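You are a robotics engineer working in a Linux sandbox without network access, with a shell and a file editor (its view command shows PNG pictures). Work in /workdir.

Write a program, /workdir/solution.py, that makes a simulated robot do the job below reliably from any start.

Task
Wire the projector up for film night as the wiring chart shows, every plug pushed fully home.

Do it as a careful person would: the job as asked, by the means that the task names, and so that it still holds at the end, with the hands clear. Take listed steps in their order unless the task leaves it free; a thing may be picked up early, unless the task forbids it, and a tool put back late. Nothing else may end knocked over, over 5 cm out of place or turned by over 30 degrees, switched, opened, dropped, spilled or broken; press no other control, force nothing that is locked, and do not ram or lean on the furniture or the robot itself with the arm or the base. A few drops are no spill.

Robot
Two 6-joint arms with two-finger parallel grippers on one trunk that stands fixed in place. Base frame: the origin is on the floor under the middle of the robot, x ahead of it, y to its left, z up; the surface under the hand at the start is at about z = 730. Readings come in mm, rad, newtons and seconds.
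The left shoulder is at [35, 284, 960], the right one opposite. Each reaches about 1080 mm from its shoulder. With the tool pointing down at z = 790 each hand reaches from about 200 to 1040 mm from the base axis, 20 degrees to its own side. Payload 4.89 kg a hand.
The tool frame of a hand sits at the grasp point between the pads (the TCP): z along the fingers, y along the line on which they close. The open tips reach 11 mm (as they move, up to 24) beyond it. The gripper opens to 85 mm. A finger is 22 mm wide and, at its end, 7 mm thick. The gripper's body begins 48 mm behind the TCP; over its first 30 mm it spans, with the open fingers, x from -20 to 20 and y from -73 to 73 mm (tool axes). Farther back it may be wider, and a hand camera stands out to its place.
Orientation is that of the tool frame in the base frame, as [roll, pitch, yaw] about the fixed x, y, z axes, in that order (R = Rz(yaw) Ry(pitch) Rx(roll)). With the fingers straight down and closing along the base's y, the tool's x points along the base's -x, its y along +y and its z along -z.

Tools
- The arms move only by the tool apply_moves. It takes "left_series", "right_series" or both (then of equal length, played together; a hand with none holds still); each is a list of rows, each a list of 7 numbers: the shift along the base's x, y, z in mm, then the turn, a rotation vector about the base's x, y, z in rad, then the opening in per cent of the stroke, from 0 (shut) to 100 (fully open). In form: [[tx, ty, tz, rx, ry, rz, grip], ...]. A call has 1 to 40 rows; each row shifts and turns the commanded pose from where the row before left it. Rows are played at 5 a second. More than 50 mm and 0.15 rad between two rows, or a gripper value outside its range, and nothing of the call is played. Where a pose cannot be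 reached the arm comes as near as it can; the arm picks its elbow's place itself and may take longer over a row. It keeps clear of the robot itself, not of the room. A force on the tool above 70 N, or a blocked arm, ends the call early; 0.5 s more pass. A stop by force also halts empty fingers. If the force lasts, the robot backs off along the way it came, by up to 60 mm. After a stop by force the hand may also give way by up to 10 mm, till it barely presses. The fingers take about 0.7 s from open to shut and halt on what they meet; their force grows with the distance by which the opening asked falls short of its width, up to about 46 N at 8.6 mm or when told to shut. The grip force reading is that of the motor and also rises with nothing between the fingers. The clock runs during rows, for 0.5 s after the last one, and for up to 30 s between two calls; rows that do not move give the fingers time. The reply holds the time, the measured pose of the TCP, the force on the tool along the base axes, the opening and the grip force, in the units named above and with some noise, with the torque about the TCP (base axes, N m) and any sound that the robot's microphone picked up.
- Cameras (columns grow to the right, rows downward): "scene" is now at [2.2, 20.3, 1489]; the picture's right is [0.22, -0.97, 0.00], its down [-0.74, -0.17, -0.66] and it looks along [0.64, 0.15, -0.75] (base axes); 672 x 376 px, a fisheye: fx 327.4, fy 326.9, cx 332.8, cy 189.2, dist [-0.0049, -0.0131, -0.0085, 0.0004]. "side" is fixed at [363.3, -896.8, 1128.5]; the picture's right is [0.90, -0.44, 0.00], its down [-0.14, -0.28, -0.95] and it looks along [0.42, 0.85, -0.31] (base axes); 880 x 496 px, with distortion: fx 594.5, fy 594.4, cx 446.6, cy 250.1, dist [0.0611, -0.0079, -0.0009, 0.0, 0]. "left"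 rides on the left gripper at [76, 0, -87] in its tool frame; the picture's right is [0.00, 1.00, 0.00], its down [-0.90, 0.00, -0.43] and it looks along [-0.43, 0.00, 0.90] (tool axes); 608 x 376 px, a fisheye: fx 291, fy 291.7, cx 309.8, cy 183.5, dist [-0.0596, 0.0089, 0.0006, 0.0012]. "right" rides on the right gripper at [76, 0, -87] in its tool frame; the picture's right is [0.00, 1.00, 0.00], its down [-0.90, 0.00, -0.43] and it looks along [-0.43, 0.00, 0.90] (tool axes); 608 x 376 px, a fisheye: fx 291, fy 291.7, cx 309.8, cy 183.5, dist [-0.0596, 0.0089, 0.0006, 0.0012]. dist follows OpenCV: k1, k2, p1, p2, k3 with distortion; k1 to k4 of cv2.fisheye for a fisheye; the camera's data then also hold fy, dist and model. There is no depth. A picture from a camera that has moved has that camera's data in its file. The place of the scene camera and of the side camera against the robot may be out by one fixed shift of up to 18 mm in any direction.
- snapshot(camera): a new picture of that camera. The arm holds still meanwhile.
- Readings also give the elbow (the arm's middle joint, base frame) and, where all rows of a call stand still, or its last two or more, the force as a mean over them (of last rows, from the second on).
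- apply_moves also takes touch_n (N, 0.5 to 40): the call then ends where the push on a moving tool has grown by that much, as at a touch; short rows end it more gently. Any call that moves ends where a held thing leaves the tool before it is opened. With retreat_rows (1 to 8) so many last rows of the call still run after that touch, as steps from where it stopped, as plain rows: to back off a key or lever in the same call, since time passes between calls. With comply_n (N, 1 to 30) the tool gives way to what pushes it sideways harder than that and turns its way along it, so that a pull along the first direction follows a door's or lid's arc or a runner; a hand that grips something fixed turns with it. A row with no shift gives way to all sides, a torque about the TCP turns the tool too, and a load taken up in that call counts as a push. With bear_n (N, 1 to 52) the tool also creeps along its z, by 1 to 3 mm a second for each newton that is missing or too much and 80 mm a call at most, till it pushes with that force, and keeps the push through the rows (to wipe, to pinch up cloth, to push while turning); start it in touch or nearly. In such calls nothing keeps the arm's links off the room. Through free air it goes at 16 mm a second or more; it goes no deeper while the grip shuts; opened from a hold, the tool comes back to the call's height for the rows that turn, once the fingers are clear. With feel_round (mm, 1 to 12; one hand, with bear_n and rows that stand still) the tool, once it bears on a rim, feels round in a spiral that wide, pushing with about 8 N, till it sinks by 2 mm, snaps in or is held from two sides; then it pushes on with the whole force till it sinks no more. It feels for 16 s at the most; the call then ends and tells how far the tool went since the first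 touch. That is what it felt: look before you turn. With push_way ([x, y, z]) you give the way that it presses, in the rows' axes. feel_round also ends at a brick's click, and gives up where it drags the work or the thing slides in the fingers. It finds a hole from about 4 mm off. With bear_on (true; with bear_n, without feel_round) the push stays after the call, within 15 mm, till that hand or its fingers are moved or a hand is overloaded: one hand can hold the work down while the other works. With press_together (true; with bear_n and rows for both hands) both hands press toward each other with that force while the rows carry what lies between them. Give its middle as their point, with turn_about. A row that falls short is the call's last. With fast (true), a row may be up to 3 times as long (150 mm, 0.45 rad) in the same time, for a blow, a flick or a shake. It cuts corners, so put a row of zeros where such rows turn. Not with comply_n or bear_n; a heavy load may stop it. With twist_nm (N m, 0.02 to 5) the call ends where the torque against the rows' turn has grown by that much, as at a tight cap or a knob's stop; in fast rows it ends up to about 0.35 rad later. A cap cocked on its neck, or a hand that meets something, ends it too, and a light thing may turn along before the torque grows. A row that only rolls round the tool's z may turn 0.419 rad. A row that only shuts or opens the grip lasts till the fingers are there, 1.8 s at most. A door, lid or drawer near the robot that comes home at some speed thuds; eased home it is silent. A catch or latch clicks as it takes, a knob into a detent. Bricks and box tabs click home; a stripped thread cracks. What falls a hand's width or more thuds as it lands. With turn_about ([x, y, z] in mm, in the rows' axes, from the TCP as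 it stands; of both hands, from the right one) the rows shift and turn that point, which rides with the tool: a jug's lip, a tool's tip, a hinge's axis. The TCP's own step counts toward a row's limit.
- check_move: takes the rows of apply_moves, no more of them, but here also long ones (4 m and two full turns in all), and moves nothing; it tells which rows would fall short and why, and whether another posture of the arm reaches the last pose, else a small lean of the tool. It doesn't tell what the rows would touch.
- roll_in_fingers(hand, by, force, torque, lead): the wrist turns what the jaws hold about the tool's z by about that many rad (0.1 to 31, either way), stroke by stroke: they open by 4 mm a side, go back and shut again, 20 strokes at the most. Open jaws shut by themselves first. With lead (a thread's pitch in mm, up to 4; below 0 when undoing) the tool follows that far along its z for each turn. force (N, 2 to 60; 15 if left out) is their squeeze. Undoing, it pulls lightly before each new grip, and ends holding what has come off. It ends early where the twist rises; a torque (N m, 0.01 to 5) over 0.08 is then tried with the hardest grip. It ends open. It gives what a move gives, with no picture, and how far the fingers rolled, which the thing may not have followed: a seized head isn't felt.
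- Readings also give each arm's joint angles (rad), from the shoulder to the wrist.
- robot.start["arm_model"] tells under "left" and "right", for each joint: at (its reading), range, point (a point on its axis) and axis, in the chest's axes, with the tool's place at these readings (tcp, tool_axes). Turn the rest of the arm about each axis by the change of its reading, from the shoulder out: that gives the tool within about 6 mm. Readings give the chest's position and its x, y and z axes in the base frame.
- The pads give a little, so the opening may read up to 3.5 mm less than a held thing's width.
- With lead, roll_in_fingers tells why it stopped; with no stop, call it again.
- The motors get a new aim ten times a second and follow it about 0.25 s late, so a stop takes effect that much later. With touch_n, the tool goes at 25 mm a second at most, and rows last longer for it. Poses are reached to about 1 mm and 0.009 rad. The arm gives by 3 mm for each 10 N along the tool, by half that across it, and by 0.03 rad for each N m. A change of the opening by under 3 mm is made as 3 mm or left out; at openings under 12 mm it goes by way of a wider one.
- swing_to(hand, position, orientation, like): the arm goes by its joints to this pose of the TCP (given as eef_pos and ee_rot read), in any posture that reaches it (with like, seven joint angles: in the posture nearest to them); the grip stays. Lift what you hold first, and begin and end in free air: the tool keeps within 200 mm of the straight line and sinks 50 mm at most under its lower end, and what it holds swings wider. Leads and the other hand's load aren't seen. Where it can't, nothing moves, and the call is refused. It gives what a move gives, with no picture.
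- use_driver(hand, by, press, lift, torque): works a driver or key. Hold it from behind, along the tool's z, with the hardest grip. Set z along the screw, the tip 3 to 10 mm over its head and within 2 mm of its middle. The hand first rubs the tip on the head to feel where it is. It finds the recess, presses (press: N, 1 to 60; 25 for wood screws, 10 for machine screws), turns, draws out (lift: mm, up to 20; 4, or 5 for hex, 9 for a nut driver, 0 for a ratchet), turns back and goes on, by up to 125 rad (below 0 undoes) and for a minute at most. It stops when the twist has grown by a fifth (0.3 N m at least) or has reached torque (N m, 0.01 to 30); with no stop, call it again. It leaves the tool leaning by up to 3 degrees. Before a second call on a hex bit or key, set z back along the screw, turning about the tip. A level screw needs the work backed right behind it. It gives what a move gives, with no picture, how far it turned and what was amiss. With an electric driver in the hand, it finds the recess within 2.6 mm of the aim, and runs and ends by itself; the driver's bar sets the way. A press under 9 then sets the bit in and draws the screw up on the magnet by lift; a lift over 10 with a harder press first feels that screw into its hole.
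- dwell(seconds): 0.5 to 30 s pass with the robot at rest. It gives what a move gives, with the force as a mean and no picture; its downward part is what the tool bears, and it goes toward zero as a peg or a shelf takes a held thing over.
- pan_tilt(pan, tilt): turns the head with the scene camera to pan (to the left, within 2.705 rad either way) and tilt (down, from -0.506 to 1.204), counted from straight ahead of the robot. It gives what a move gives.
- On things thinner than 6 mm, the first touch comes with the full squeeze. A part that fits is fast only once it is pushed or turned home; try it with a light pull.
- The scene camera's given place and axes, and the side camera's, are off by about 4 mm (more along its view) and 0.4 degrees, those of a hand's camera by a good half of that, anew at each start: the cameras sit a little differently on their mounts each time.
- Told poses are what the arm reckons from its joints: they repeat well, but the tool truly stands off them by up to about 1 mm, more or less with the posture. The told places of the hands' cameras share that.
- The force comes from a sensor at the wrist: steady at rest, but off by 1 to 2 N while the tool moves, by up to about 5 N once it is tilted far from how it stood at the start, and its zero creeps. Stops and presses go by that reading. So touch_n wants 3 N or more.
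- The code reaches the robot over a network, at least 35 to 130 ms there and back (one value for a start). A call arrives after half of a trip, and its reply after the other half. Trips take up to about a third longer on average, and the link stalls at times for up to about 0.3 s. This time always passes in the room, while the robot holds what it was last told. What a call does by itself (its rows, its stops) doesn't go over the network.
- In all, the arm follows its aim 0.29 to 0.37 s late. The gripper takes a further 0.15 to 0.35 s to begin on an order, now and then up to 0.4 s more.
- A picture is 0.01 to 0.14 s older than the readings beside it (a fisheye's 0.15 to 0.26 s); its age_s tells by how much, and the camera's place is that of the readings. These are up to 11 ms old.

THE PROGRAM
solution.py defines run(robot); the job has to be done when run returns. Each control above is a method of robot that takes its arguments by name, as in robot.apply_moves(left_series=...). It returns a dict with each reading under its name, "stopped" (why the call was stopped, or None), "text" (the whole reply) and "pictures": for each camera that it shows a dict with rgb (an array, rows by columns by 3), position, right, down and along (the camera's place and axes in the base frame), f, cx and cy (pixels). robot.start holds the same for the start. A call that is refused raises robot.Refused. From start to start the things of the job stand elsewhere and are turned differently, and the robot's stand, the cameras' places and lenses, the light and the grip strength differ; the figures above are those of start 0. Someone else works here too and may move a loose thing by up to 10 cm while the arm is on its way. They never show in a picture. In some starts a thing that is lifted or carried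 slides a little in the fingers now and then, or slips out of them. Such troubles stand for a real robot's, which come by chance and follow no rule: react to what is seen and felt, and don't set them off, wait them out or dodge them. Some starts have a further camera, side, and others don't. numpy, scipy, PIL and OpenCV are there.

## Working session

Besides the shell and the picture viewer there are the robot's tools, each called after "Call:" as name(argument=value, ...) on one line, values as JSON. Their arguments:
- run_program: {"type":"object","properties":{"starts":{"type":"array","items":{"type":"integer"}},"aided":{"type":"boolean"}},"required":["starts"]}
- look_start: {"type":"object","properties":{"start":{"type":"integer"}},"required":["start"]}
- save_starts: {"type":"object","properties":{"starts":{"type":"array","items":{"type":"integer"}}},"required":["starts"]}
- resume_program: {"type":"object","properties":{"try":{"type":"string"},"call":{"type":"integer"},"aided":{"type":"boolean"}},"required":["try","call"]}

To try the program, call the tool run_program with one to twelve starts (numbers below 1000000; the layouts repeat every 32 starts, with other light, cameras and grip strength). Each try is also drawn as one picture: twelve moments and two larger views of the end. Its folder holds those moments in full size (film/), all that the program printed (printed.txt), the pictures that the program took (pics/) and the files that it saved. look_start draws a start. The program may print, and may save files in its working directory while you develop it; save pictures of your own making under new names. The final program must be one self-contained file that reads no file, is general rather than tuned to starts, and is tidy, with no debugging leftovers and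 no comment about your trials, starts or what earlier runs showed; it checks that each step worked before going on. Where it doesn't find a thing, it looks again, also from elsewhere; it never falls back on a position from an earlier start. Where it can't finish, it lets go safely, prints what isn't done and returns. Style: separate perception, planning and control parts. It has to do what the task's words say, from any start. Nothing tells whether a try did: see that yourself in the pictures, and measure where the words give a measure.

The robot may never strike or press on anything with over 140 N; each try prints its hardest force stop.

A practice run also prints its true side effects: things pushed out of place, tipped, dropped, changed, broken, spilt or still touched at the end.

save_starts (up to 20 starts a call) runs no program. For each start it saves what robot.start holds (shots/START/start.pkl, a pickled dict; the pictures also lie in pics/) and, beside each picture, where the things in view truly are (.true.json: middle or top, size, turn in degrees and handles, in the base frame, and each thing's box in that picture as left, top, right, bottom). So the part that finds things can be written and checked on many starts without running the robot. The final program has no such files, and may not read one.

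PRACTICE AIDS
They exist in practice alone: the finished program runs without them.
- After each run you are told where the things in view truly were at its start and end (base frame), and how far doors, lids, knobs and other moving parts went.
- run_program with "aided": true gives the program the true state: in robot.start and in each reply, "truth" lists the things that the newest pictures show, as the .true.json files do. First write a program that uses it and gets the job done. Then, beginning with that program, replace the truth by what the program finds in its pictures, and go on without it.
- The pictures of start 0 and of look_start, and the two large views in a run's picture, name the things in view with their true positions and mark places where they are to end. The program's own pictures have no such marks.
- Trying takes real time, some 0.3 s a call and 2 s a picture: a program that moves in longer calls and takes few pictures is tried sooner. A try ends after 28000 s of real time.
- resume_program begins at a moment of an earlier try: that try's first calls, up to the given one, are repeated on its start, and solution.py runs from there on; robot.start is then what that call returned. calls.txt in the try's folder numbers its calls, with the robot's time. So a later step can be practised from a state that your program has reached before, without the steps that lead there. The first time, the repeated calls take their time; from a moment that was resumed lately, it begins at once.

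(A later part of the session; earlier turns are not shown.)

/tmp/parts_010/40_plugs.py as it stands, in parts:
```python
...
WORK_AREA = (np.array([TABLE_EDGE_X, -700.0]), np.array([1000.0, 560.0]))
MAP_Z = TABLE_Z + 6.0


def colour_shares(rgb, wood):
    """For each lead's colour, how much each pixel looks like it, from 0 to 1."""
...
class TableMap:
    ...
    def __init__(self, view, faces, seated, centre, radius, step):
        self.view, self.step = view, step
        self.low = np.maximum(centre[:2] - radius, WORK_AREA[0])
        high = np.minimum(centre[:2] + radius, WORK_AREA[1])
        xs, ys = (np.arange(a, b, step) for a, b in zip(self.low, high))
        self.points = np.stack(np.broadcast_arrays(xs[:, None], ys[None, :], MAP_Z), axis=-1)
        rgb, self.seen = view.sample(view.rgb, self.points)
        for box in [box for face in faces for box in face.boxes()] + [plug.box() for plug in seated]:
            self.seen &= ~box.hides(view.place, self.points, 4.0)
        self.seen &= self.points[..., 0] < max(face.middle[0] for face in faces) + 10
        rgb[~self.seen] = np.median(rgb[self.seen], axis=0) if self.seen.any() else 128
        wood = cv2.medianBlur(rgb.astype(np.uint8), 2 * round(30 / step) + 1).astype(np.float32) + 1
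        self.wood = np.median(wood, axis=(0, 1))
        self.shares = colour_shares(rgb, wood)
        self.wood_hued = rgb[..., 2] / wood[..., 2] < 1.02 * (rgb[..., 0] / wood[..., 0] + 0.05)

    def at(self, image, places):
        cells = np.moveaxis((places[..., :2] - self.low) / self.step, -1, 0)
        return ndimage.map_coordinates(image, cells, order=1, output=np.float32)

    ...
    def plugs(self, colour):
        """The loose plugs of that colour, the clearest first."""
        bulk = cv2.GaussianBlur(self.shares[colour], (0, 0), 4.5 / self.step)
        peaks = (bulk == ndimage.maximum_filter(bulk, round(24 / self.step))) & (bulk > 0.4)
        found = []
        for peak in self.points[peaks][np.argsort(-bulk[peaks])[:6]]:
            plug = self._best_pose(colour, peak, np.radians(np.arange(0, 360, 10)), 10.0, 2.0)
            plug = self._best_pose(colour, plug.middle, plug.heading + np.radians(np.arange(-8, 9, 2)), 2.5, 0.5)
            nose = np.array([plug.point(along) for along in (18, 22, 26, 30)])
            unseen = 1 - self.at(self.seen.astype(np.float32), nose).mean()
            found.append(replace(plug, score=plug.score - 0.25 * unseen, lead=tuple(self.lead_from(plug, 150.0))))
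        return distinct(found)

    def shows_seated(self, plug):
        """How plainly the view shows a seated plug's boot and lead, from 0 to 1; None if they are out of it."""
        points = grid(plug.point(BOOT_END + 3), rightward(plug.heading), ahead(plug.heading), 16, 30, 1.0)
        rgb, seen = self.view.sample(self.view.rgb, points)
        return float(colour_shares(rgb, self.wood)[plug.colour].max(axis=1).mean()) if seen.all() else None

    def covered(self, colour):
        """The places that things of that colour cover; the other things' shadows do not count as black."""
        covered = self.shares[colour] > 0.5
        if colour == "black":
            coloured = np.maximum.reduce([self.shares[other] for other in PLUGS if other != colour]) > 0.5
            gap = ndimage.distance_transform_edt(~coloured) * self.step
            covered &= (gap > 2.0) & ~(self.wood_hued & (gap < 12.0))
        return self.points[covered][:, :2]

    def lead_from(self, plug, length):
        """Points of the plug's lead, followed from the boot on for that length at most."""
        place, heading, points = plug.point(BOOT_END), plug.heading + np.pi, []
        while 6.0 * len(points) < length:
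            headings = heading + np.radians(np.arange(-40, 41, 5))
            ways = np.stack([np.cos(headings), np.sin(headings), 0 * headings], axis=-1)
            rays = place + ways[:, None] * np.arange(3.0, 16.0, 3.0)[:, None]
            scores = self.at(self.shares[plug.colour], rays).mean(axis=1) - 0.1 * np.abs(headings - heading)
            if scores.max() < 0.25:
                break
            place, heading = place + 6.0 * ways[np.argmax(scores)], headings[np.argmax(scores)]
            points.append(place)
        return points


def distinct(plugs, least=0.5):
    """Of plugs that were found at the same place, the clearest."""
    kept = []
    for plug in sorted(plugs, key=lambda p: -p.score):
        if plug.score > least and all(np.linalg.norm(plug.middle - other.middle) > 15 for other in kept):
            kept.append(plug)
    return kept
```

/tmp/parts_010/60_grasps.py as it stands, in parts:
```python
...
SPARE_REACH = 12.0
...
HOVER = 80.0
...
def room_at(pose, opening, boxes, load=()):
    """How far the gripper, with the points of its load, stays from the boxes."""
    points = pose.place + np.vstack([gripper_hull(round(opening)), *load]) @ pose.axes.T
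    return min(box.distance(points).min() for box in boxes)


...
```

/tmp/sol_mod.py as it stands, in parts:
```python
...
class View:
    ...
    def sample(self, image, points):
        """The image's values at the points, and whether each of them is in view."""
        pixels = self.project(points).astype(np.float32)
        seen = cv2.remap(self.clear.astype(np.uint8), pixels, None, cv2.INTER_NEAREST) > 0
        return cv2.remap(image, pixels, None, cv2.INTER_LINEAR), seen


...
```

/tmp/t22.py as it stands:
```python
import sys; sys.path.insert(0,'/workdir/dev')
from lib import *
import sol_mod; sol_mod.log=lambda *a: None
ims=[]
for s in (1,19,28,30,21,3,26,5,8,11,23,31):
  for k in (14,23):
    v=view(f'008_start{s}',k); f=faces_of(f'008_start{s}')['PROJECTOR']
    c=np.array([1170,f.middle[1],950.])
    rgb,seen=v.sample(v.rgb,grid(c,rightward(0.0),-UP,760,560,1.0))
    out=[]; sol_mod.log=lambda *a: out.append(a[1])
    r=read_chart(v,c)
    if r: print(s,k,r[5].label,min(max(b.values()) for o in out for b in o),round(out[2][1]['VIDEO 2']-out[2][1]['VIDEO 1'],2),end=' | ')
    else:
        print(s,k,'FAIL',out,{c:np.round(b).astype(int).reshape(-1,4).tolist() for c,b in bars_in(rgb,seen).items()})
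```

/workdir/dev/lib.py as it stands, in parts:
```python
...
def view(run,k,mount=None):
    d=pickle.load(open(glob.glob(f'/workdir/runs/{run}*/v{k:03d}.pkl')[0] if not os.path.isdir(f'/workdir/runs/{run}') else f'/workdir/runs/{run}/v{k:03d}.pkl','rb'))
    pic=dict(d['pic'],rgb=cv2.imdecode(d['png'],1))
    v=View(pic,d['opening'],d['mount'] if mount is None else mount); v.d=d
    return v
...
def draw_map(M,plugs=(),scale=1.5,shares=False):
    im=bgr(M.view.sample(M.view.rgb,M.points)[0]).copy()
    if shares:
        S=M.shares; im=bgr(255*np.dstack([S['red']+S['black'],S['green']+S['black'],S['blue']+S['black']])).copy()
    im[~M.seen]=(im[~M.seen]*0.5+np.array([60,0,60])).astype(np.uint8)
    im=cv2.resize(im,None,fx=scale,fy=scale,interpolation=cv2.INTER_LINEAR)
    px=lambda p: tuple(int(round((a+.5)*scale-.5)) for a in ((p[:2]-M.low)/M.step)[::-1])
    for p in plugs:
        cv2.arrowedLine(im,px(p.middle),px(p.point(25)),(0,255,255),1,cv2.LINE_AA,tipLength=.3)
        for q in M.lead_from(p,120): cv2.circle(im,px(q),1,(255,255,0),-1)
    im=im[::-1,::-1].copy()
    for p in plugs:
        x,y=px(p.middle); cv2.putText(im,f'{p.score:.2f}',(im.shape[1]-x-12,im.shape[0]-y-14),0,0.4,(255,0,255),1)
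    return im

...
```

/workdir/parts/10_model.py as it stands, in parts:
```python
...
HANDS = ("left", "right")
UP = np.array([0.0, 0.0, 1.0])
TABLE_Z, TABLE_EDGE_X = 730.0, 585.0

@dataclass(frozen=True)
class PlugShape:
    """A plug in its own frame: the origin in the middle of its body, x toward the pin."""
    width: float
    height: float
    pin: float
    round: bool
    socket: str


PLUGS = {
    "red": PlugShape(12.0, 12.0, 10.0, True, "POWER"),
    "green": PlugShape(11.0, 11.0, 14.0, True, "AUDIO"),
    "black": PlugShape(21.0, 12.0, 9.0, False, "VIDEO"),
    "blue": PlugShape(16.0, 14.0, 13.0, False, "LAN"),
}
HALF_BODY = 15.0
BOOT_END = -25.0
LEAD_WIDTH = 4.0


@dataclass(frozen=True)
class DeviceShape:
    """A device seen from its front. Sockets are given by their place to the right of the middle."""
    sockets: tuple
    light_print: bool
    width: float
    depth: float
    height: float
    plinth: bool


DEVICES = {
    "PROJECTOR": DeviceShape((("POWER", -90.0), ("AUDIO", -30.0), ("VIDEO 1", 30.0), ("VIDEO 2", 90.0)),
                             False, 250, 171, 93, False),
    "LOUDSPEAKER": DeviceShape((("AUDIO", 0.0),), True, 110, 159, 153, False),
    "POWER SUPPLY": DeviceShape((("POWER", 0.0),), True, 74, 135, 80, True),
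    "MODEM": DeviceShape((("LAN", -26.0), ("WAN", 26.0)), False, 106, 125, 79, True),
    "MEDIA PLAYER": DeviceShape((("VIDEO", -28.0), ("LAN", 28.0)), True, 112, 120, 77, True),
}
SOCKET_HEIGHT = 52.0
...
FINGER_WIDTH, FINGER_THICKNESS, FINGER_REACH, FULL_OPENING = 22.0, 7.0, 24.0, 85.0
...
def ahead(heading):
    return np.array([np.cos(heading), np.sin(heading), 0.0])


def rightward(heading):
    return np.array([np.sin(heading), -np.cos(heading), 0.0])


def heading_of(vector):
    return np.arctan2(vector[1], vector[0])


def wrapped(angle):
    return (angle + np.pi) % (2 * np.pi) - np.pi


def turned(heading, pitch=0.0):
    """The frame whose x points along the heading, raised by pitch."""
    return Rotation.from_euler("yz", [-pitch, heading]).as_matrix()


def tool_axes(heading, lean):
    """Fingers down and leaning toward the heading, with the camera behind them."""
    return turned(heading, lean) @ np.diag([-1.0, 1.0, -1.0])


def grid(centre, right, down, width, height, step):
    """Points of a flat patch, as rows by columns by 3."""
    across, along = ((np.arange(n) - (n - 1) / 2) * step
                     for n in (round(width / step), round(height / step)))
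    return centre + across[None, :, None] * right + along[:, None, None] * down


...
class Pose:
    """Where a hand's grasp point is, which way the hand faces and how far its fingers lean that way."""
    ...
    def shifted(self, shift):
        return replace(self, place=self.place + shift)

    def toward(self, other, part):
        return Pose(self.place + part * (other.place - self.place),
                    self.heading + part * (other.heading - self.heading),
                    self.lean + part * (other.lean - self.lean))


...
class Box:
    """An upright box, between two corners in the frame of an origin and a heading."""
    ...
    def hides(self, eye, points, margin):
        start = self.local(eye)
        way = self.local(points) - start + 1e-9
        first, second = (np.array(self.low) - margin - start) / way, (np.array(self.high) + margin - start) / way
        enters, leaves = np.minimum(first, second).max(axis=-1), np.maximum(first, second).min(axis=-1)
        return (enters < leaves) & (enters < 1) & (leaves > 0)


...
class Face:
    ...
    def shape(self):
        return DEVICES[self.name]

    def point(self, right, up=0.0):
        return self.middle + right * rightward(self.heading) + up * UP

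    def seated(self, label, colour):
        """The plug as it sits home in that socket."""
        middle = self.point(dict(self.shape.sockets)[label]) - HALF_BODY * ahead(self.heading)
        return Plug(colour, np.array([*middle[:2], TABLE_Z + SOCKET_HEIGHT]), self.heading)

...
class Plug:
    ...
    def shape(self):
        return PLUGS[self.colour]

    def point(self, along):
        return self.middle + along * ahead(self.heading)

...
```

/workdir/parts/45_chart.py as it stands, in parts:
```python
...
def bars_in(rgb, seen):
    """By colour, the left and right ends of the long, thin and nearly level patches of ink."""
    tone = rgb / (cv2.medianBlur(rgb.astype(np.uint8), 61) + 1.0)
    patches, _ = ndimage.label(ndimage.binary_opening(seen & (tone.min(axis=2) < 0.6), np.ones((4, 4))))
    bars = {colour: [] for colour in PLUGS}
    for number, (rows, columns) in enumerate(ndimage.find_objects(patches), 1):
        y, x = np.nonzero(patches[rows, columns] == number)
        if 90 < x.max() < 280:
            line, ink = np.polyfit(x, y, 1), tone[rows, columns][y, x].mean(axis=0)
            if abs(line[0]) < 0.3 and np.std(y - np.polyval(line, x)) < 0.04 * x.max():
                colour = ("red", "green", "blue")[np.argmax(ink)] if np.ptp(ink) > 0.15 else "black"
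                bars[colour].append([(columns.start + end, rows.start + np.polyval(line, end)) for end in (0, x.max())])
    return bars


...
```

```bash
cd /workdir; sed -i 's/tone.min(axis=2) < 0.6)/tone.min(axis=2) < 0.68)/' parts/45_chart.py; python /tmp/t22.py | grep -o -E '[0-9]+ [0-9]+ FAIL' | tr '\n' ' '
python - <<'E'
s=open('parts/40_plugs.py').read()
def sub(a,b):
    global s
    assert a in s,a
    s=s.replace(a,b)
sub('''        for box in [box for face in faces for box in face.boxes()] + [plug.box() for plug in seated]:
''','''        self.devices = [box for face in faces for box in face.boxes()]
        for box in self.devices + [plug.box() for plug in seated]:
''')
sub('''            found.append(replace(plug, score=plug.score - 0.25 * unseen, lead=tuple(self.lead_from(plug, 150.0))))
''','''            lead = follow_lead([self], colour, plug.point(BOOT_END), plug.heading + np.pi, LEAD_NEAR_PLUG)
            found.append(replace(plug, score=plug.score - 0.25 * unseen, lead=lead))
''')
a=s.index('    def shows_seated'); b=s.index('def distinct')
s=s[:a]+'''    def shows_seated(self, plug):
        """How plainly the view shows the lead behind a seated plug, from 0 to 1; None if that place is hidden."""
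        points = grid(plug.point(BOOT_END - 10), rightward(plug.heading), ahead(plug.heading), 20, 20, 1.0)
        rgb, seen = self.view.sample(self.view.rgb, points)
        if not seen.all() or any(box.hides(self.view.place, points, 2.0).any() for box in self.devices):
            return None
        return float(colour_shares(rgb, self.wood)[plug.colour].max(axis=1).mean())

    def covered(self, colour):
        """Where things of that colour cover the map; the other things' shadows do not count as black."""
        covered = self.shares[colour] > 0.5
        if colour == "black":
            coloured = np.maximum.reduce([self.shares[other] for other in PLUGS if other != colour]) > 0.5
            gap = ndimage.distance_transform_edt(~coloured) * self.step
            covered &= (gap > 2.0) & ~(self.wood_hued & (gap < 12.0))
        return covered

    def raised(self, points, height):
        """Where things that show at those points of the map are, if they hang so high above it."""
        return points + (self.view.place - points) * height / (self.view.place[2] - MAP_Z)


def follow_lead(maps, colour, place, heading, length):
    """Points of a lead, followed from a place on for that length at most."""
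    points = []
    while LEAD_STEP * len(points) < length:
        headings = heading + np.radians(np.arange(-40, 41, 5))
        ways = np.stack([np.cos(headings), np.sin(headings), 0 * headings], axis=-1)
        rays = place + ways[:, None] * np.arange(3.0, 16.0, 3.0)[:, None]
        shown = np.max([table.at(table.shares[colour], rays).mean(axis=1) for table in maps], axis=0)
        scores = shown - 0.1 * np.abs(headings - heading)
        if scores.max() < 0.25:
            break
        place, heading = place + LEAD_STEP * ways[np.argmax(scores)], headings[np.argmax(scores)]
        points.append(place)
    return tuple(points)


def lead_ends(maps, colour):
    """Stand-ins for plugs, with no score, at both ends of the longest stretch of that lead in sight."""
    seeds = np.vstack([table.points[table.covered(colour)] for table in maps])
    around = np.radians(np.arange(0, 180, 10))
    rays = np.array([np.outer(np.arange(-12, 13, 3), ahead(heading)) for heading in around])
    longest = ()
    for seed in seeds[::len(seeds) // 16 + 1]:
        shown = np.max([table.at(table.shares[colour], seed + rays).mean(axis=1) for table in maps], axis=0)
        back, forth = (follow_lead(maps, colour, seed, around[np.argmax(shown)] + turn, 500) for turn in (np.pi, 0))
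        longest = max(longest, (*back[::-1], seed, *forth), key=len)
    if len(longest) < 12:
        return []
    return [Plug(colour, lead[0], heading_of(lead[0] - lead[4]), lead=lead[4:4 + round(LEAD_NEAR_PLUG / LEAD_STEP)])
            for lead in (longest, longest[::-1])]


'''+s[b:]
sub('MAP_Z = TABLE_Z + 6.0\n','MAP_Z = TABLE_Z + 6.0\nLEAD_STEP, LEAD_NEAR_PLUG = 6.0, 220.0\n')
open('parts/40_plugs.py','w').write(s)

s=open('parts/10_model.py').read()
sub('LEAD_WIDTH = 4.0\n','LEAD_WIDTH = 3.4\n# A seated plug\'s lead comes down to the table ARCH_LENGTH behind it and turns back at LOOP_DEPTH.\nARCH_LENGTH, LOOP_DEPTH = 160.0, 200.0\n')
open('parts/10_model.py','w').write(s)

s=open('dev/lib.py').read()
sub('for q in M.lead_from(p,120)','for q in p.lead')
open('dev/lib.py','w').write(s)

s=open('parts/60_grasps.py').read()
a=s.index('@dataclass(frozen=True)\nclass Grasp')
s=s[:a]+'''@dataclass(frozen=True)
class Grasp:
    """A pinch on a plug, or on its lead so far back from it."""
    hand: str
    pose: Pose
    opening: float
    width: float
    back: float
    style: tuple
    cost: float

    @property
    def hover(self):
        return self.pose.shifted(HOVER * UP)

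    @property
    def for_plugging(self):
        return self.style[0] == "straight"


def pinch_pose(spot, heading, lean):
    """The pose whose pads close on the spot, with their lowest corner on the table."""
    rise, slope = spot[2] - TABLE_Z, max(np.tan(lean), 1e-3)
    middle = (min(rise / slope, FINGER_WIDTH * np.cos(lean)) - rise * slope) / 2
    corner = np.array([*spot[:2], TABLE_Z]) - middle * ahead(heading)
    return Pose(corner - tool_axes(heading, lean) @ [FINGER_WIDTH / 2, 0, FINGER_REACH], heading, lean)


def straight_pinch(plug, lean):
    return pinch_pose(plug.point(-3.0), plug.heading, lean)


class Places:
    """A set of places on the table."""

    def __init__(self, parts):
        self.places = np.vstack([np.zeros((1, 3)), *parts])[:, :2]
        self.tree = cKDTree(self.places)

    def distance(self, points):
        return self.tree.query(np.reshape(points, (-1, 3))[:, :2])[0]

    def within(self, spot, heading, half_length, half_width):
        near = self.places[self.tree.query_ball_point(spot[:2], np.hypot(half_length, half_width))]
        local = (near - spot[:2]) @ turned(heading)[:2, :2]
        return np.all(np.abs(local) < [half_length, half_width], axis=1).sum() > 4


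class Clutter:
    """What lies round a task's plug and its stretch of lead: anything, other plugs, and leads in the air."""

    def __init__(self, maps, task):
        plug = task.plug
        lead = Places([np.linspace(a, b, 3) for a, b in zip((plug.point(BOOT_END), *plug.lead), plug.lead)])
        flat, bulky, arches = [], [], []
        for table in maps:
            foreign = np.zeros_like(table.seen)
            for colour in PLUGS:
                covered = table.covered(colour) & self._nearest_to(table, maps)
                if colour in (plug.colour, "black"):
                    points = table.points[covered]
                    gap = np.minimum(plug.box().distance(points), lead.distance(points) - LEAD_WIDTH / 2)
                    covered[covered] = gap > (4.5 if colour == plug.colour else 2.0)
                foreign |= covered
                arches += self._arches(table, table.points[covered], [s for s in task.seated if s.colour == colour])
            disc = cv2.getStructuringElement(cv2.MORPH_ELLIPSE, (round(8.5 / table.step),) * 2)
            flat.append(table.points[foreign])
            bulky.append(table.points[ndimage.binary_opening(foreign, disc)])
        self.anything, self.plugs, self.arches = Places(flat + arches), Places(bulky), Places(arches)

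    @staticmethod
    def _nearest_to(table, maps):
        offsets = [np.abs(table.points[..., 1] - other.view.place[1]) for other in (table, *maps)]
        return offsets[0] < np.min(offsets, axis=0) + 40

    @staticmethod
    def _arches(table, points, seated):
        """All the places where a seated plug's lead may hang, given where it shows."""
        parts = []
        for plug, height in product(seated, (0.0, 12.0, 24.0, 36.0, 46.0)):
            raised = table.raised(points, height)
            from_plug = np.linalg.norm((raised - plug.middle)[:, :2], axis=1)
            parts.append(raised[from_plug < ARCH_LENGTH - 1.5 * height])
        return parts

    def landing(self, spot, heading, width):
        """How wide to open round a thing, and what is under the fingers then: nothing, a lead or more."""
        for margin in (5.0, 2.5):
            zone = (spot, heading, FINGER_WIDTH / 2 + 3, width / 2 + margin + FINGER_THICKNESS + 1.5)
            if not self.anything.within(*zone) and not self.arches.within(spot, heading, 24, zone[3] + 8):
                return width + 2 * margin, "nothing"
        blocked = self.plugs.within(*zone) or self.arches.within(spot, heading, 24, zone[3] + 8)
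        return width + 2 * margin, "more" if blocked else "lead"

    def room_round(self, plug):
        points = [plug.point(along) for along in range(-30, 25, 9)]
        return min(self.anything.distance(points).min(), self.arches.distance(points).min() - 12)


class GraspPlanner:
    """Chooses how to take a plug: straight for plugging in, or anyhow to lay it down elsewhere."""

    PLUGGING_LEANS = np.radians([15.0, 25.0])
    SKEWS_AND_LEANS = np.radians([(0, 0), (0, 15), (180, 0), (25, 20), (-25, 20), (45, 30), (-45, 30)])

    def __init__(self, reaches, boxes):
        self.reaches, self.boxes = reaches, boxes

    def fits(self, hand, pose, opening, room=5.0):
        above = pose.shifted(HOVER * UP)
        return (min(self.reaches[hand].spare(pose), self.reaches[hand].spare(above)) > SPARE_REACH
                and all(room_at(pose.toward(above, part), opening, self.boxes) > room for part in (0, 0.3, 0.6)))

    def ways_to_plug(self, seat):
        """The hands and leans with which a plug can be pushed into its seat."""
        return [(hand, lean) for lean in self.PLUGGING_LEANS for hand in HANDS
                if self.reaches[hand].spare(self.plugging_pose(seat, lean)) > SPARE_REACH + 8]

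    @staticmethod
    def plugging_pose(seat, lean):
        lying = replace(seat, middle=np.array([*seat.middle[:2], TABLE_Z + seat.shape.height / 2]))
        return straight_pinch(lying, lean).shifted(seat.middle - lying.middle)

    def straight_grasps(self, task, clutter):
        plug = task.plug
        opening, under = clutter.landing(plug.point(-3.0), plug.heading, plug.shape.width)
        crowding = {"nothing": 0, "lead": 9, "more": 24}[under] / (1 + task.tries.total())
        for hand, lean in self.ways_to_plug(task.seat):
            pose = straight_pinch(plug, lean)
            if self.fits(hand, pose, opening):
                spare = self.reaches[hand].spare(self.plugging_pose(task.seat, lean))
                cost = crowding + 4 * (lean - self.PLUGGING_LEANS[0]) - min(spare, 100) / 400
                yield Grasp(hand, pose, opening, plug.shape.width, 0.0, ("straight", hand, lean), cost)

    @staticmethod
    def pinch_spots(task):
        """The plug's middle and the spots where its lead lies on the table: place, heading, width and way back."""
        plug = task.plug
        if plug.score:
            yield plug.middle, plug.heading, plug.shape.width, 0.0
        raised_ends = [s for s in (task.seated if plug.score else [task.seat, *task.seated]) if s.colour == plug.colour]
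        for k in range(3, len(plug.lead) - 2, 2):
            spot = np.array([*plug.lead[k][:2], TABLE_Z + LEAD_WIDTH / 2])
            if all(np.linalg.norm((spot - end.middle)[:2]) > ARCH_LENGTH - 20 for end in raised_ends):
                yield spot, heading_of(plug.lead[k - 2] - plug.lead[k + 2]), LEAD_WIDTH, LEAD_STEP * k - BOOT_END

    def shifting_grasps(self, task, clutter):
        for spot, heading, width, back in self.pinch_spots(task):
            overlaid = clutter.anything.within(spot, heading, FINGER_WIDTH / 2 + 3, width / 2 - 1)
            for skew, lean in self.SKEWS_AND_LEANS:
                span = width / abs(np.cos(skew)) + FINGER_WIDTH * abs(np.tan(skew))
                opening, under = clutter.landing(spot, heading + skew, span)
                crowding = {"nothing": 0, "lead": 5 if back or lean else 1.5, "more": 7}[under]
                cost = (2 + (0.6 + back / 120 if back else 0) + abs(np.sin(skew)) + 0.1 * abs(skew)
                        + 5 * overlaid + crowding - (opening - span) / 12)
                pose = pinch_pose(spot, wrapped(heading + skew), lean)
                style = ("shift", np.ceil(back / 45), abs(np.sin(skew)) > 0.1)
                for hand in HANDS:
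                    comfort = min(self.reaches[hand].spare(pose), 150) / 600
                    yield Grasp(hand, pose, opening, width, back, style, cost - comfort)

    def best_grasp(self, task, clutter, hand_at_hand=None):
        """The cheapest grasp; those in a style that was tried before cost more."""
        def price(grasp):
            return grasp.cost + 1.5 * task.tries[grasp.style] - 0.3 * (grasp.hand == hand_at_hand)

        grasps = list(self.shifting_grasps(task, clutter))
        if task.plug.score and not task.keep_out:
            grasps += self.straight_grasps(task, clutter)
        return next((g for g in sorted(grasps, key=price) if self.fits(g.hand, g.pose, g.opening, room=4.0)), None)

    @staticmethod
    def resting_places(task, grasp):
        """Ways to lay the plug down, each with what it costs to get there and the turn that it takes."""
        plug, options = task.plug, []
        for shift in grid(np.zeros(3), ahead(0.0), rightward(0.0), 340, 460, 20.0).reshape(-1, 3):
            middle = np.array([*plug.middle[:2], TABLE_Z + plug.shape.height / 2]) + shift
            backward = -shift @ ahead(plug.heading)
            if task.free_area.distance(middle) > 0 or (task.keep_out and task.keep_out.covers(middle, 45)):
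                continue
            if np.linalg.norm(shift) < 30 or (not plug.score and backward < 60):
                continue
            cost = np.linalg.norm(shift) / 100 + np.linalg.norm(middle - task.seat.middle) / 200
            cost += (np.linalg.norm(shift) - backward) * grasp.back / 8000
            if task.other_end is not None:
                span, new_span = (np.linalg.norm(place - task.other_end) for place in (plug.middle, middle))
                cost += max(0.0, new_span - max(span, 230.0)) / 15 + max(0.0, span - new_span - 40) / 50
            for turn in np.radians([0, -30, 30, -60, 60, -90, 90]):
                lying = replace(plug, middle=middle, heading=wrapped(plug.heading + turn))
                awkward = (0.8 + grasp.back / 40) * abs(turn) + 2 * max(0.0, abs(lying.heading) - 1.8)
                options.append((cost + awkward, turn, lying))
        return sorted(options, key=lambda option: option[0])

    def resting_pose(self, task, grasp, clutter):
        """Where the hand can lay the plug down: free to be taken straight, with its lead off the other plugs."""
        best_cost, best_pose = np.inf, grasp.pose
        ways = self.ways_to_plug(task.seat)
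        far_point = (task.plug.point(BOOT_END), *task.plug.lead)[-1]
        others = Places([other.middle for other in task.loose if other is not task.plug])
        for cost, turn, lying in self.resting_places(task, grasp):
            if cost > best_cost:
                break
            cost += max(0.0, lying.shape.width / 2 + 26 - clutter.room_round(lying)) / 4
            cost += max(0.0, 35 - others.distance(np.linspace(lying.point(-50), far_point, 12)).min()) / 20
            place = lying.middle + turned(turn) @ (grasp.pose.place - task.plug.middle)
            pose = Pose(np.array([*place[:2], grasp.pose.place[2]]), grasp.pose.heading + turn, grasp.pose.lean)
            if (cost < best_cost and clutter.arches.distance(place)[0] > 35 and self.fits(grasp.hand, pose, 40, room=8.0)
                    and any(self.fits(hand, straight_pinch(lying, lean), 30, room=25.0) for hand, lean in ways)):
                best_cost, best_pose = cost, pose
        return best_pose

'''
open('parts/60_grasps.py','w').write(s)
E
cat > parts/65_order.py <<'E'

# =============================================================================
# Planning: the order of the work
# =============================================================================

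@dataclass(frozen=True)
class Loop:
    """The half ellipse that a lead closes off, between two places at the devices' fronts."""
    first: np.ndarray
    second: np.ndarray

    def covers(self, point, margin):
        offset = point - (self.first + self.second) / 2
        half_width = abs(self.first[1] - self.second[1]) / 2
        return np.hypot(min(offset[0], 0.0) / (LOOP_DEPTH + margin), offset[1] / (half_width + margin)) < 1


@dataclass
class Task:
    """A loose plug to be plugged in, or just to be moved out of the area that another lead will cover."""
    plug: Plug
    socket: Socket
    seat: Plug
    other_end: np.ndarray
    free_area: Box
    loose: list
    seated: list
    tries: Counter
    keep_out: Loop = None


class Bench:
    """The devices, the sockets that the chart names, and how far the work has come."""

    def __init__(self):
        self.faces, self.sockets = {}, []
        self.tries = defaultdict(Counter)

    def is_done(self, socket):
        return socket.label in self.faces[socket.device].taken

    def mark(self, socket, done):
        face = self.faces[socket.device]
        face.taken = face.taken | {socket.label} if done else face.taken - {socket.label}

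    def to_do(self, colour=None):
        return [s for s in self.sockets if not self.is_done(s) and colour in (None, s.colour)]

    def seat(self, socket):
        return self.faces[socket.device].seated(socket.label, socket.colour)

    def seated_plugs(self):
        return [self.seat(socket) for socket in self.sockets if self.is_done(socket)]

    def boxes(self):
        return [box for face in self.faces.values() for box in face.boxes()] + [p.box() for p in self.seated_plugs()]

    def free_area(self):
        """The part of the table where plugs may be laid down."""
        ys = [face.middle[1] for face in self.faces.values()]
        return Box(np.zeros(3), 0.0, (TABLE_EDGE_X + 45, min(ys) - 180, 0), (1000, max(ys) + 80, 2000))

    def partner(self, socket):
        return next(other for other in self.sockets if other.colour == socket.colour and other != socket)

    def outward(self, socket, place):
        """How far a place is from the middle of all the sockets, on this socket's side."""
        middle = np.mean([self.seat(other).middle[1] for other in self.sockets])
        return (place[1] - middle) * np.sign(self.seat(socket).middle[1] - middle)

    def is_outer(self, socket):
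        here, there = (self.outward(s, self.seat(s).middle) for s in (socket, self.partner(socket)))
        return here > there

    def loop(self, socket):
        """The area that the lead will arch over, or close off, once this socket has its plug."""
        here, there = (self.seat(s).middle for s in (socket, self.partner(socket)))
        if not self.is_done(self.partner(socket)):
            there = here + np.array([0.0, 100.0 * np.sign(there[1] - here[1]), 0.0])
        return Loop(here, there)

    def task_for(self, plug, plugs):
        free = sorted(self.to_do(plug.colour), key=lambda socket: self.seat(socket).middle[1])
        twins = [other for other in plugs if other.colour == plug.colour and other is not plug]
        on_left = plug.middle[1] > twins[0].middle[1] if twins else plug.heading > 0
        socket = free[-1] if on_left else free[0]
        if self.is_done(self.partner(socket)):
            twins = [self.seat(self.partner(socket))]
        return Task(plug, socket, self.seat(socket), twins[0].middle if twins else None, self.free_area(),
                    plugs, self.seated_plugs(), self.tries[socket])

    def in_the_way(self, task, tasks):
        """The tasks whose plugs this one's lead would cover. Inner plugs get drawn back by their outer ends."""
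        loop, closes = self.loop(task.socket), self.is_done(self.partner(task.socket))
        return [other for other in tasks
                if other.plug.colour != task.plug.colour and loop.covers(other.plug.middle, 25)
                and (closes or self.is_outer(other.socket) or self.is_done(self.partner(other.socket)))]

    def cuts_off(self, task, other):
        """Whether the other plug would have to be carried in over this task's lead to get to its socket."""
        if self.is_done(self.partner(task.socket)):
            return self.loop(task.socket).covers(other.seat.middle, 0)
        socket_out, lead_out, plug_out = (self.outward(task.socket, thing.middle)
                                          for thing in (other.seat, task.seat, other.plug))
        return 0 < socket_out < lead_out < plug_out + 25

    def order(self, plugs):
        """What can be done next, the best first: outer ends before inner ones, and no lead over a loose plug."""
        tasks = [self.task_for(plug, plugs) for plug in plugs]

        def cost(task):
            inner = 0 if self.is_outer(task.socket) else 12 if self.is_done(self.partner(task.socket)) else 24
            cut_off = sum(self.cuts_off(task, other) for other in tasks if other.plug.colour != task.plug.colour)
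            weary = 3.0 * max(0, task.tries.total() - 3)
            return inner + 4 * len(self.in_the_way(task, tasks)) + 6 * cut_off + weary - task.plug.middle[0] / 200

        ordered = []
        for task in sorted(tasks, key=cost):
            ordered += [replace(other, keep_out=self.loop(task.socket))
                        for other in self.in_the_way(task, tasks) if other.tries.total() < 4]
            ordered.append(task)
        return ordered

E
```

```text
21 23 FAIL 3 23 FAIL 26 23 FAIL 5 14 FAIL 31 14 FAIL 
```

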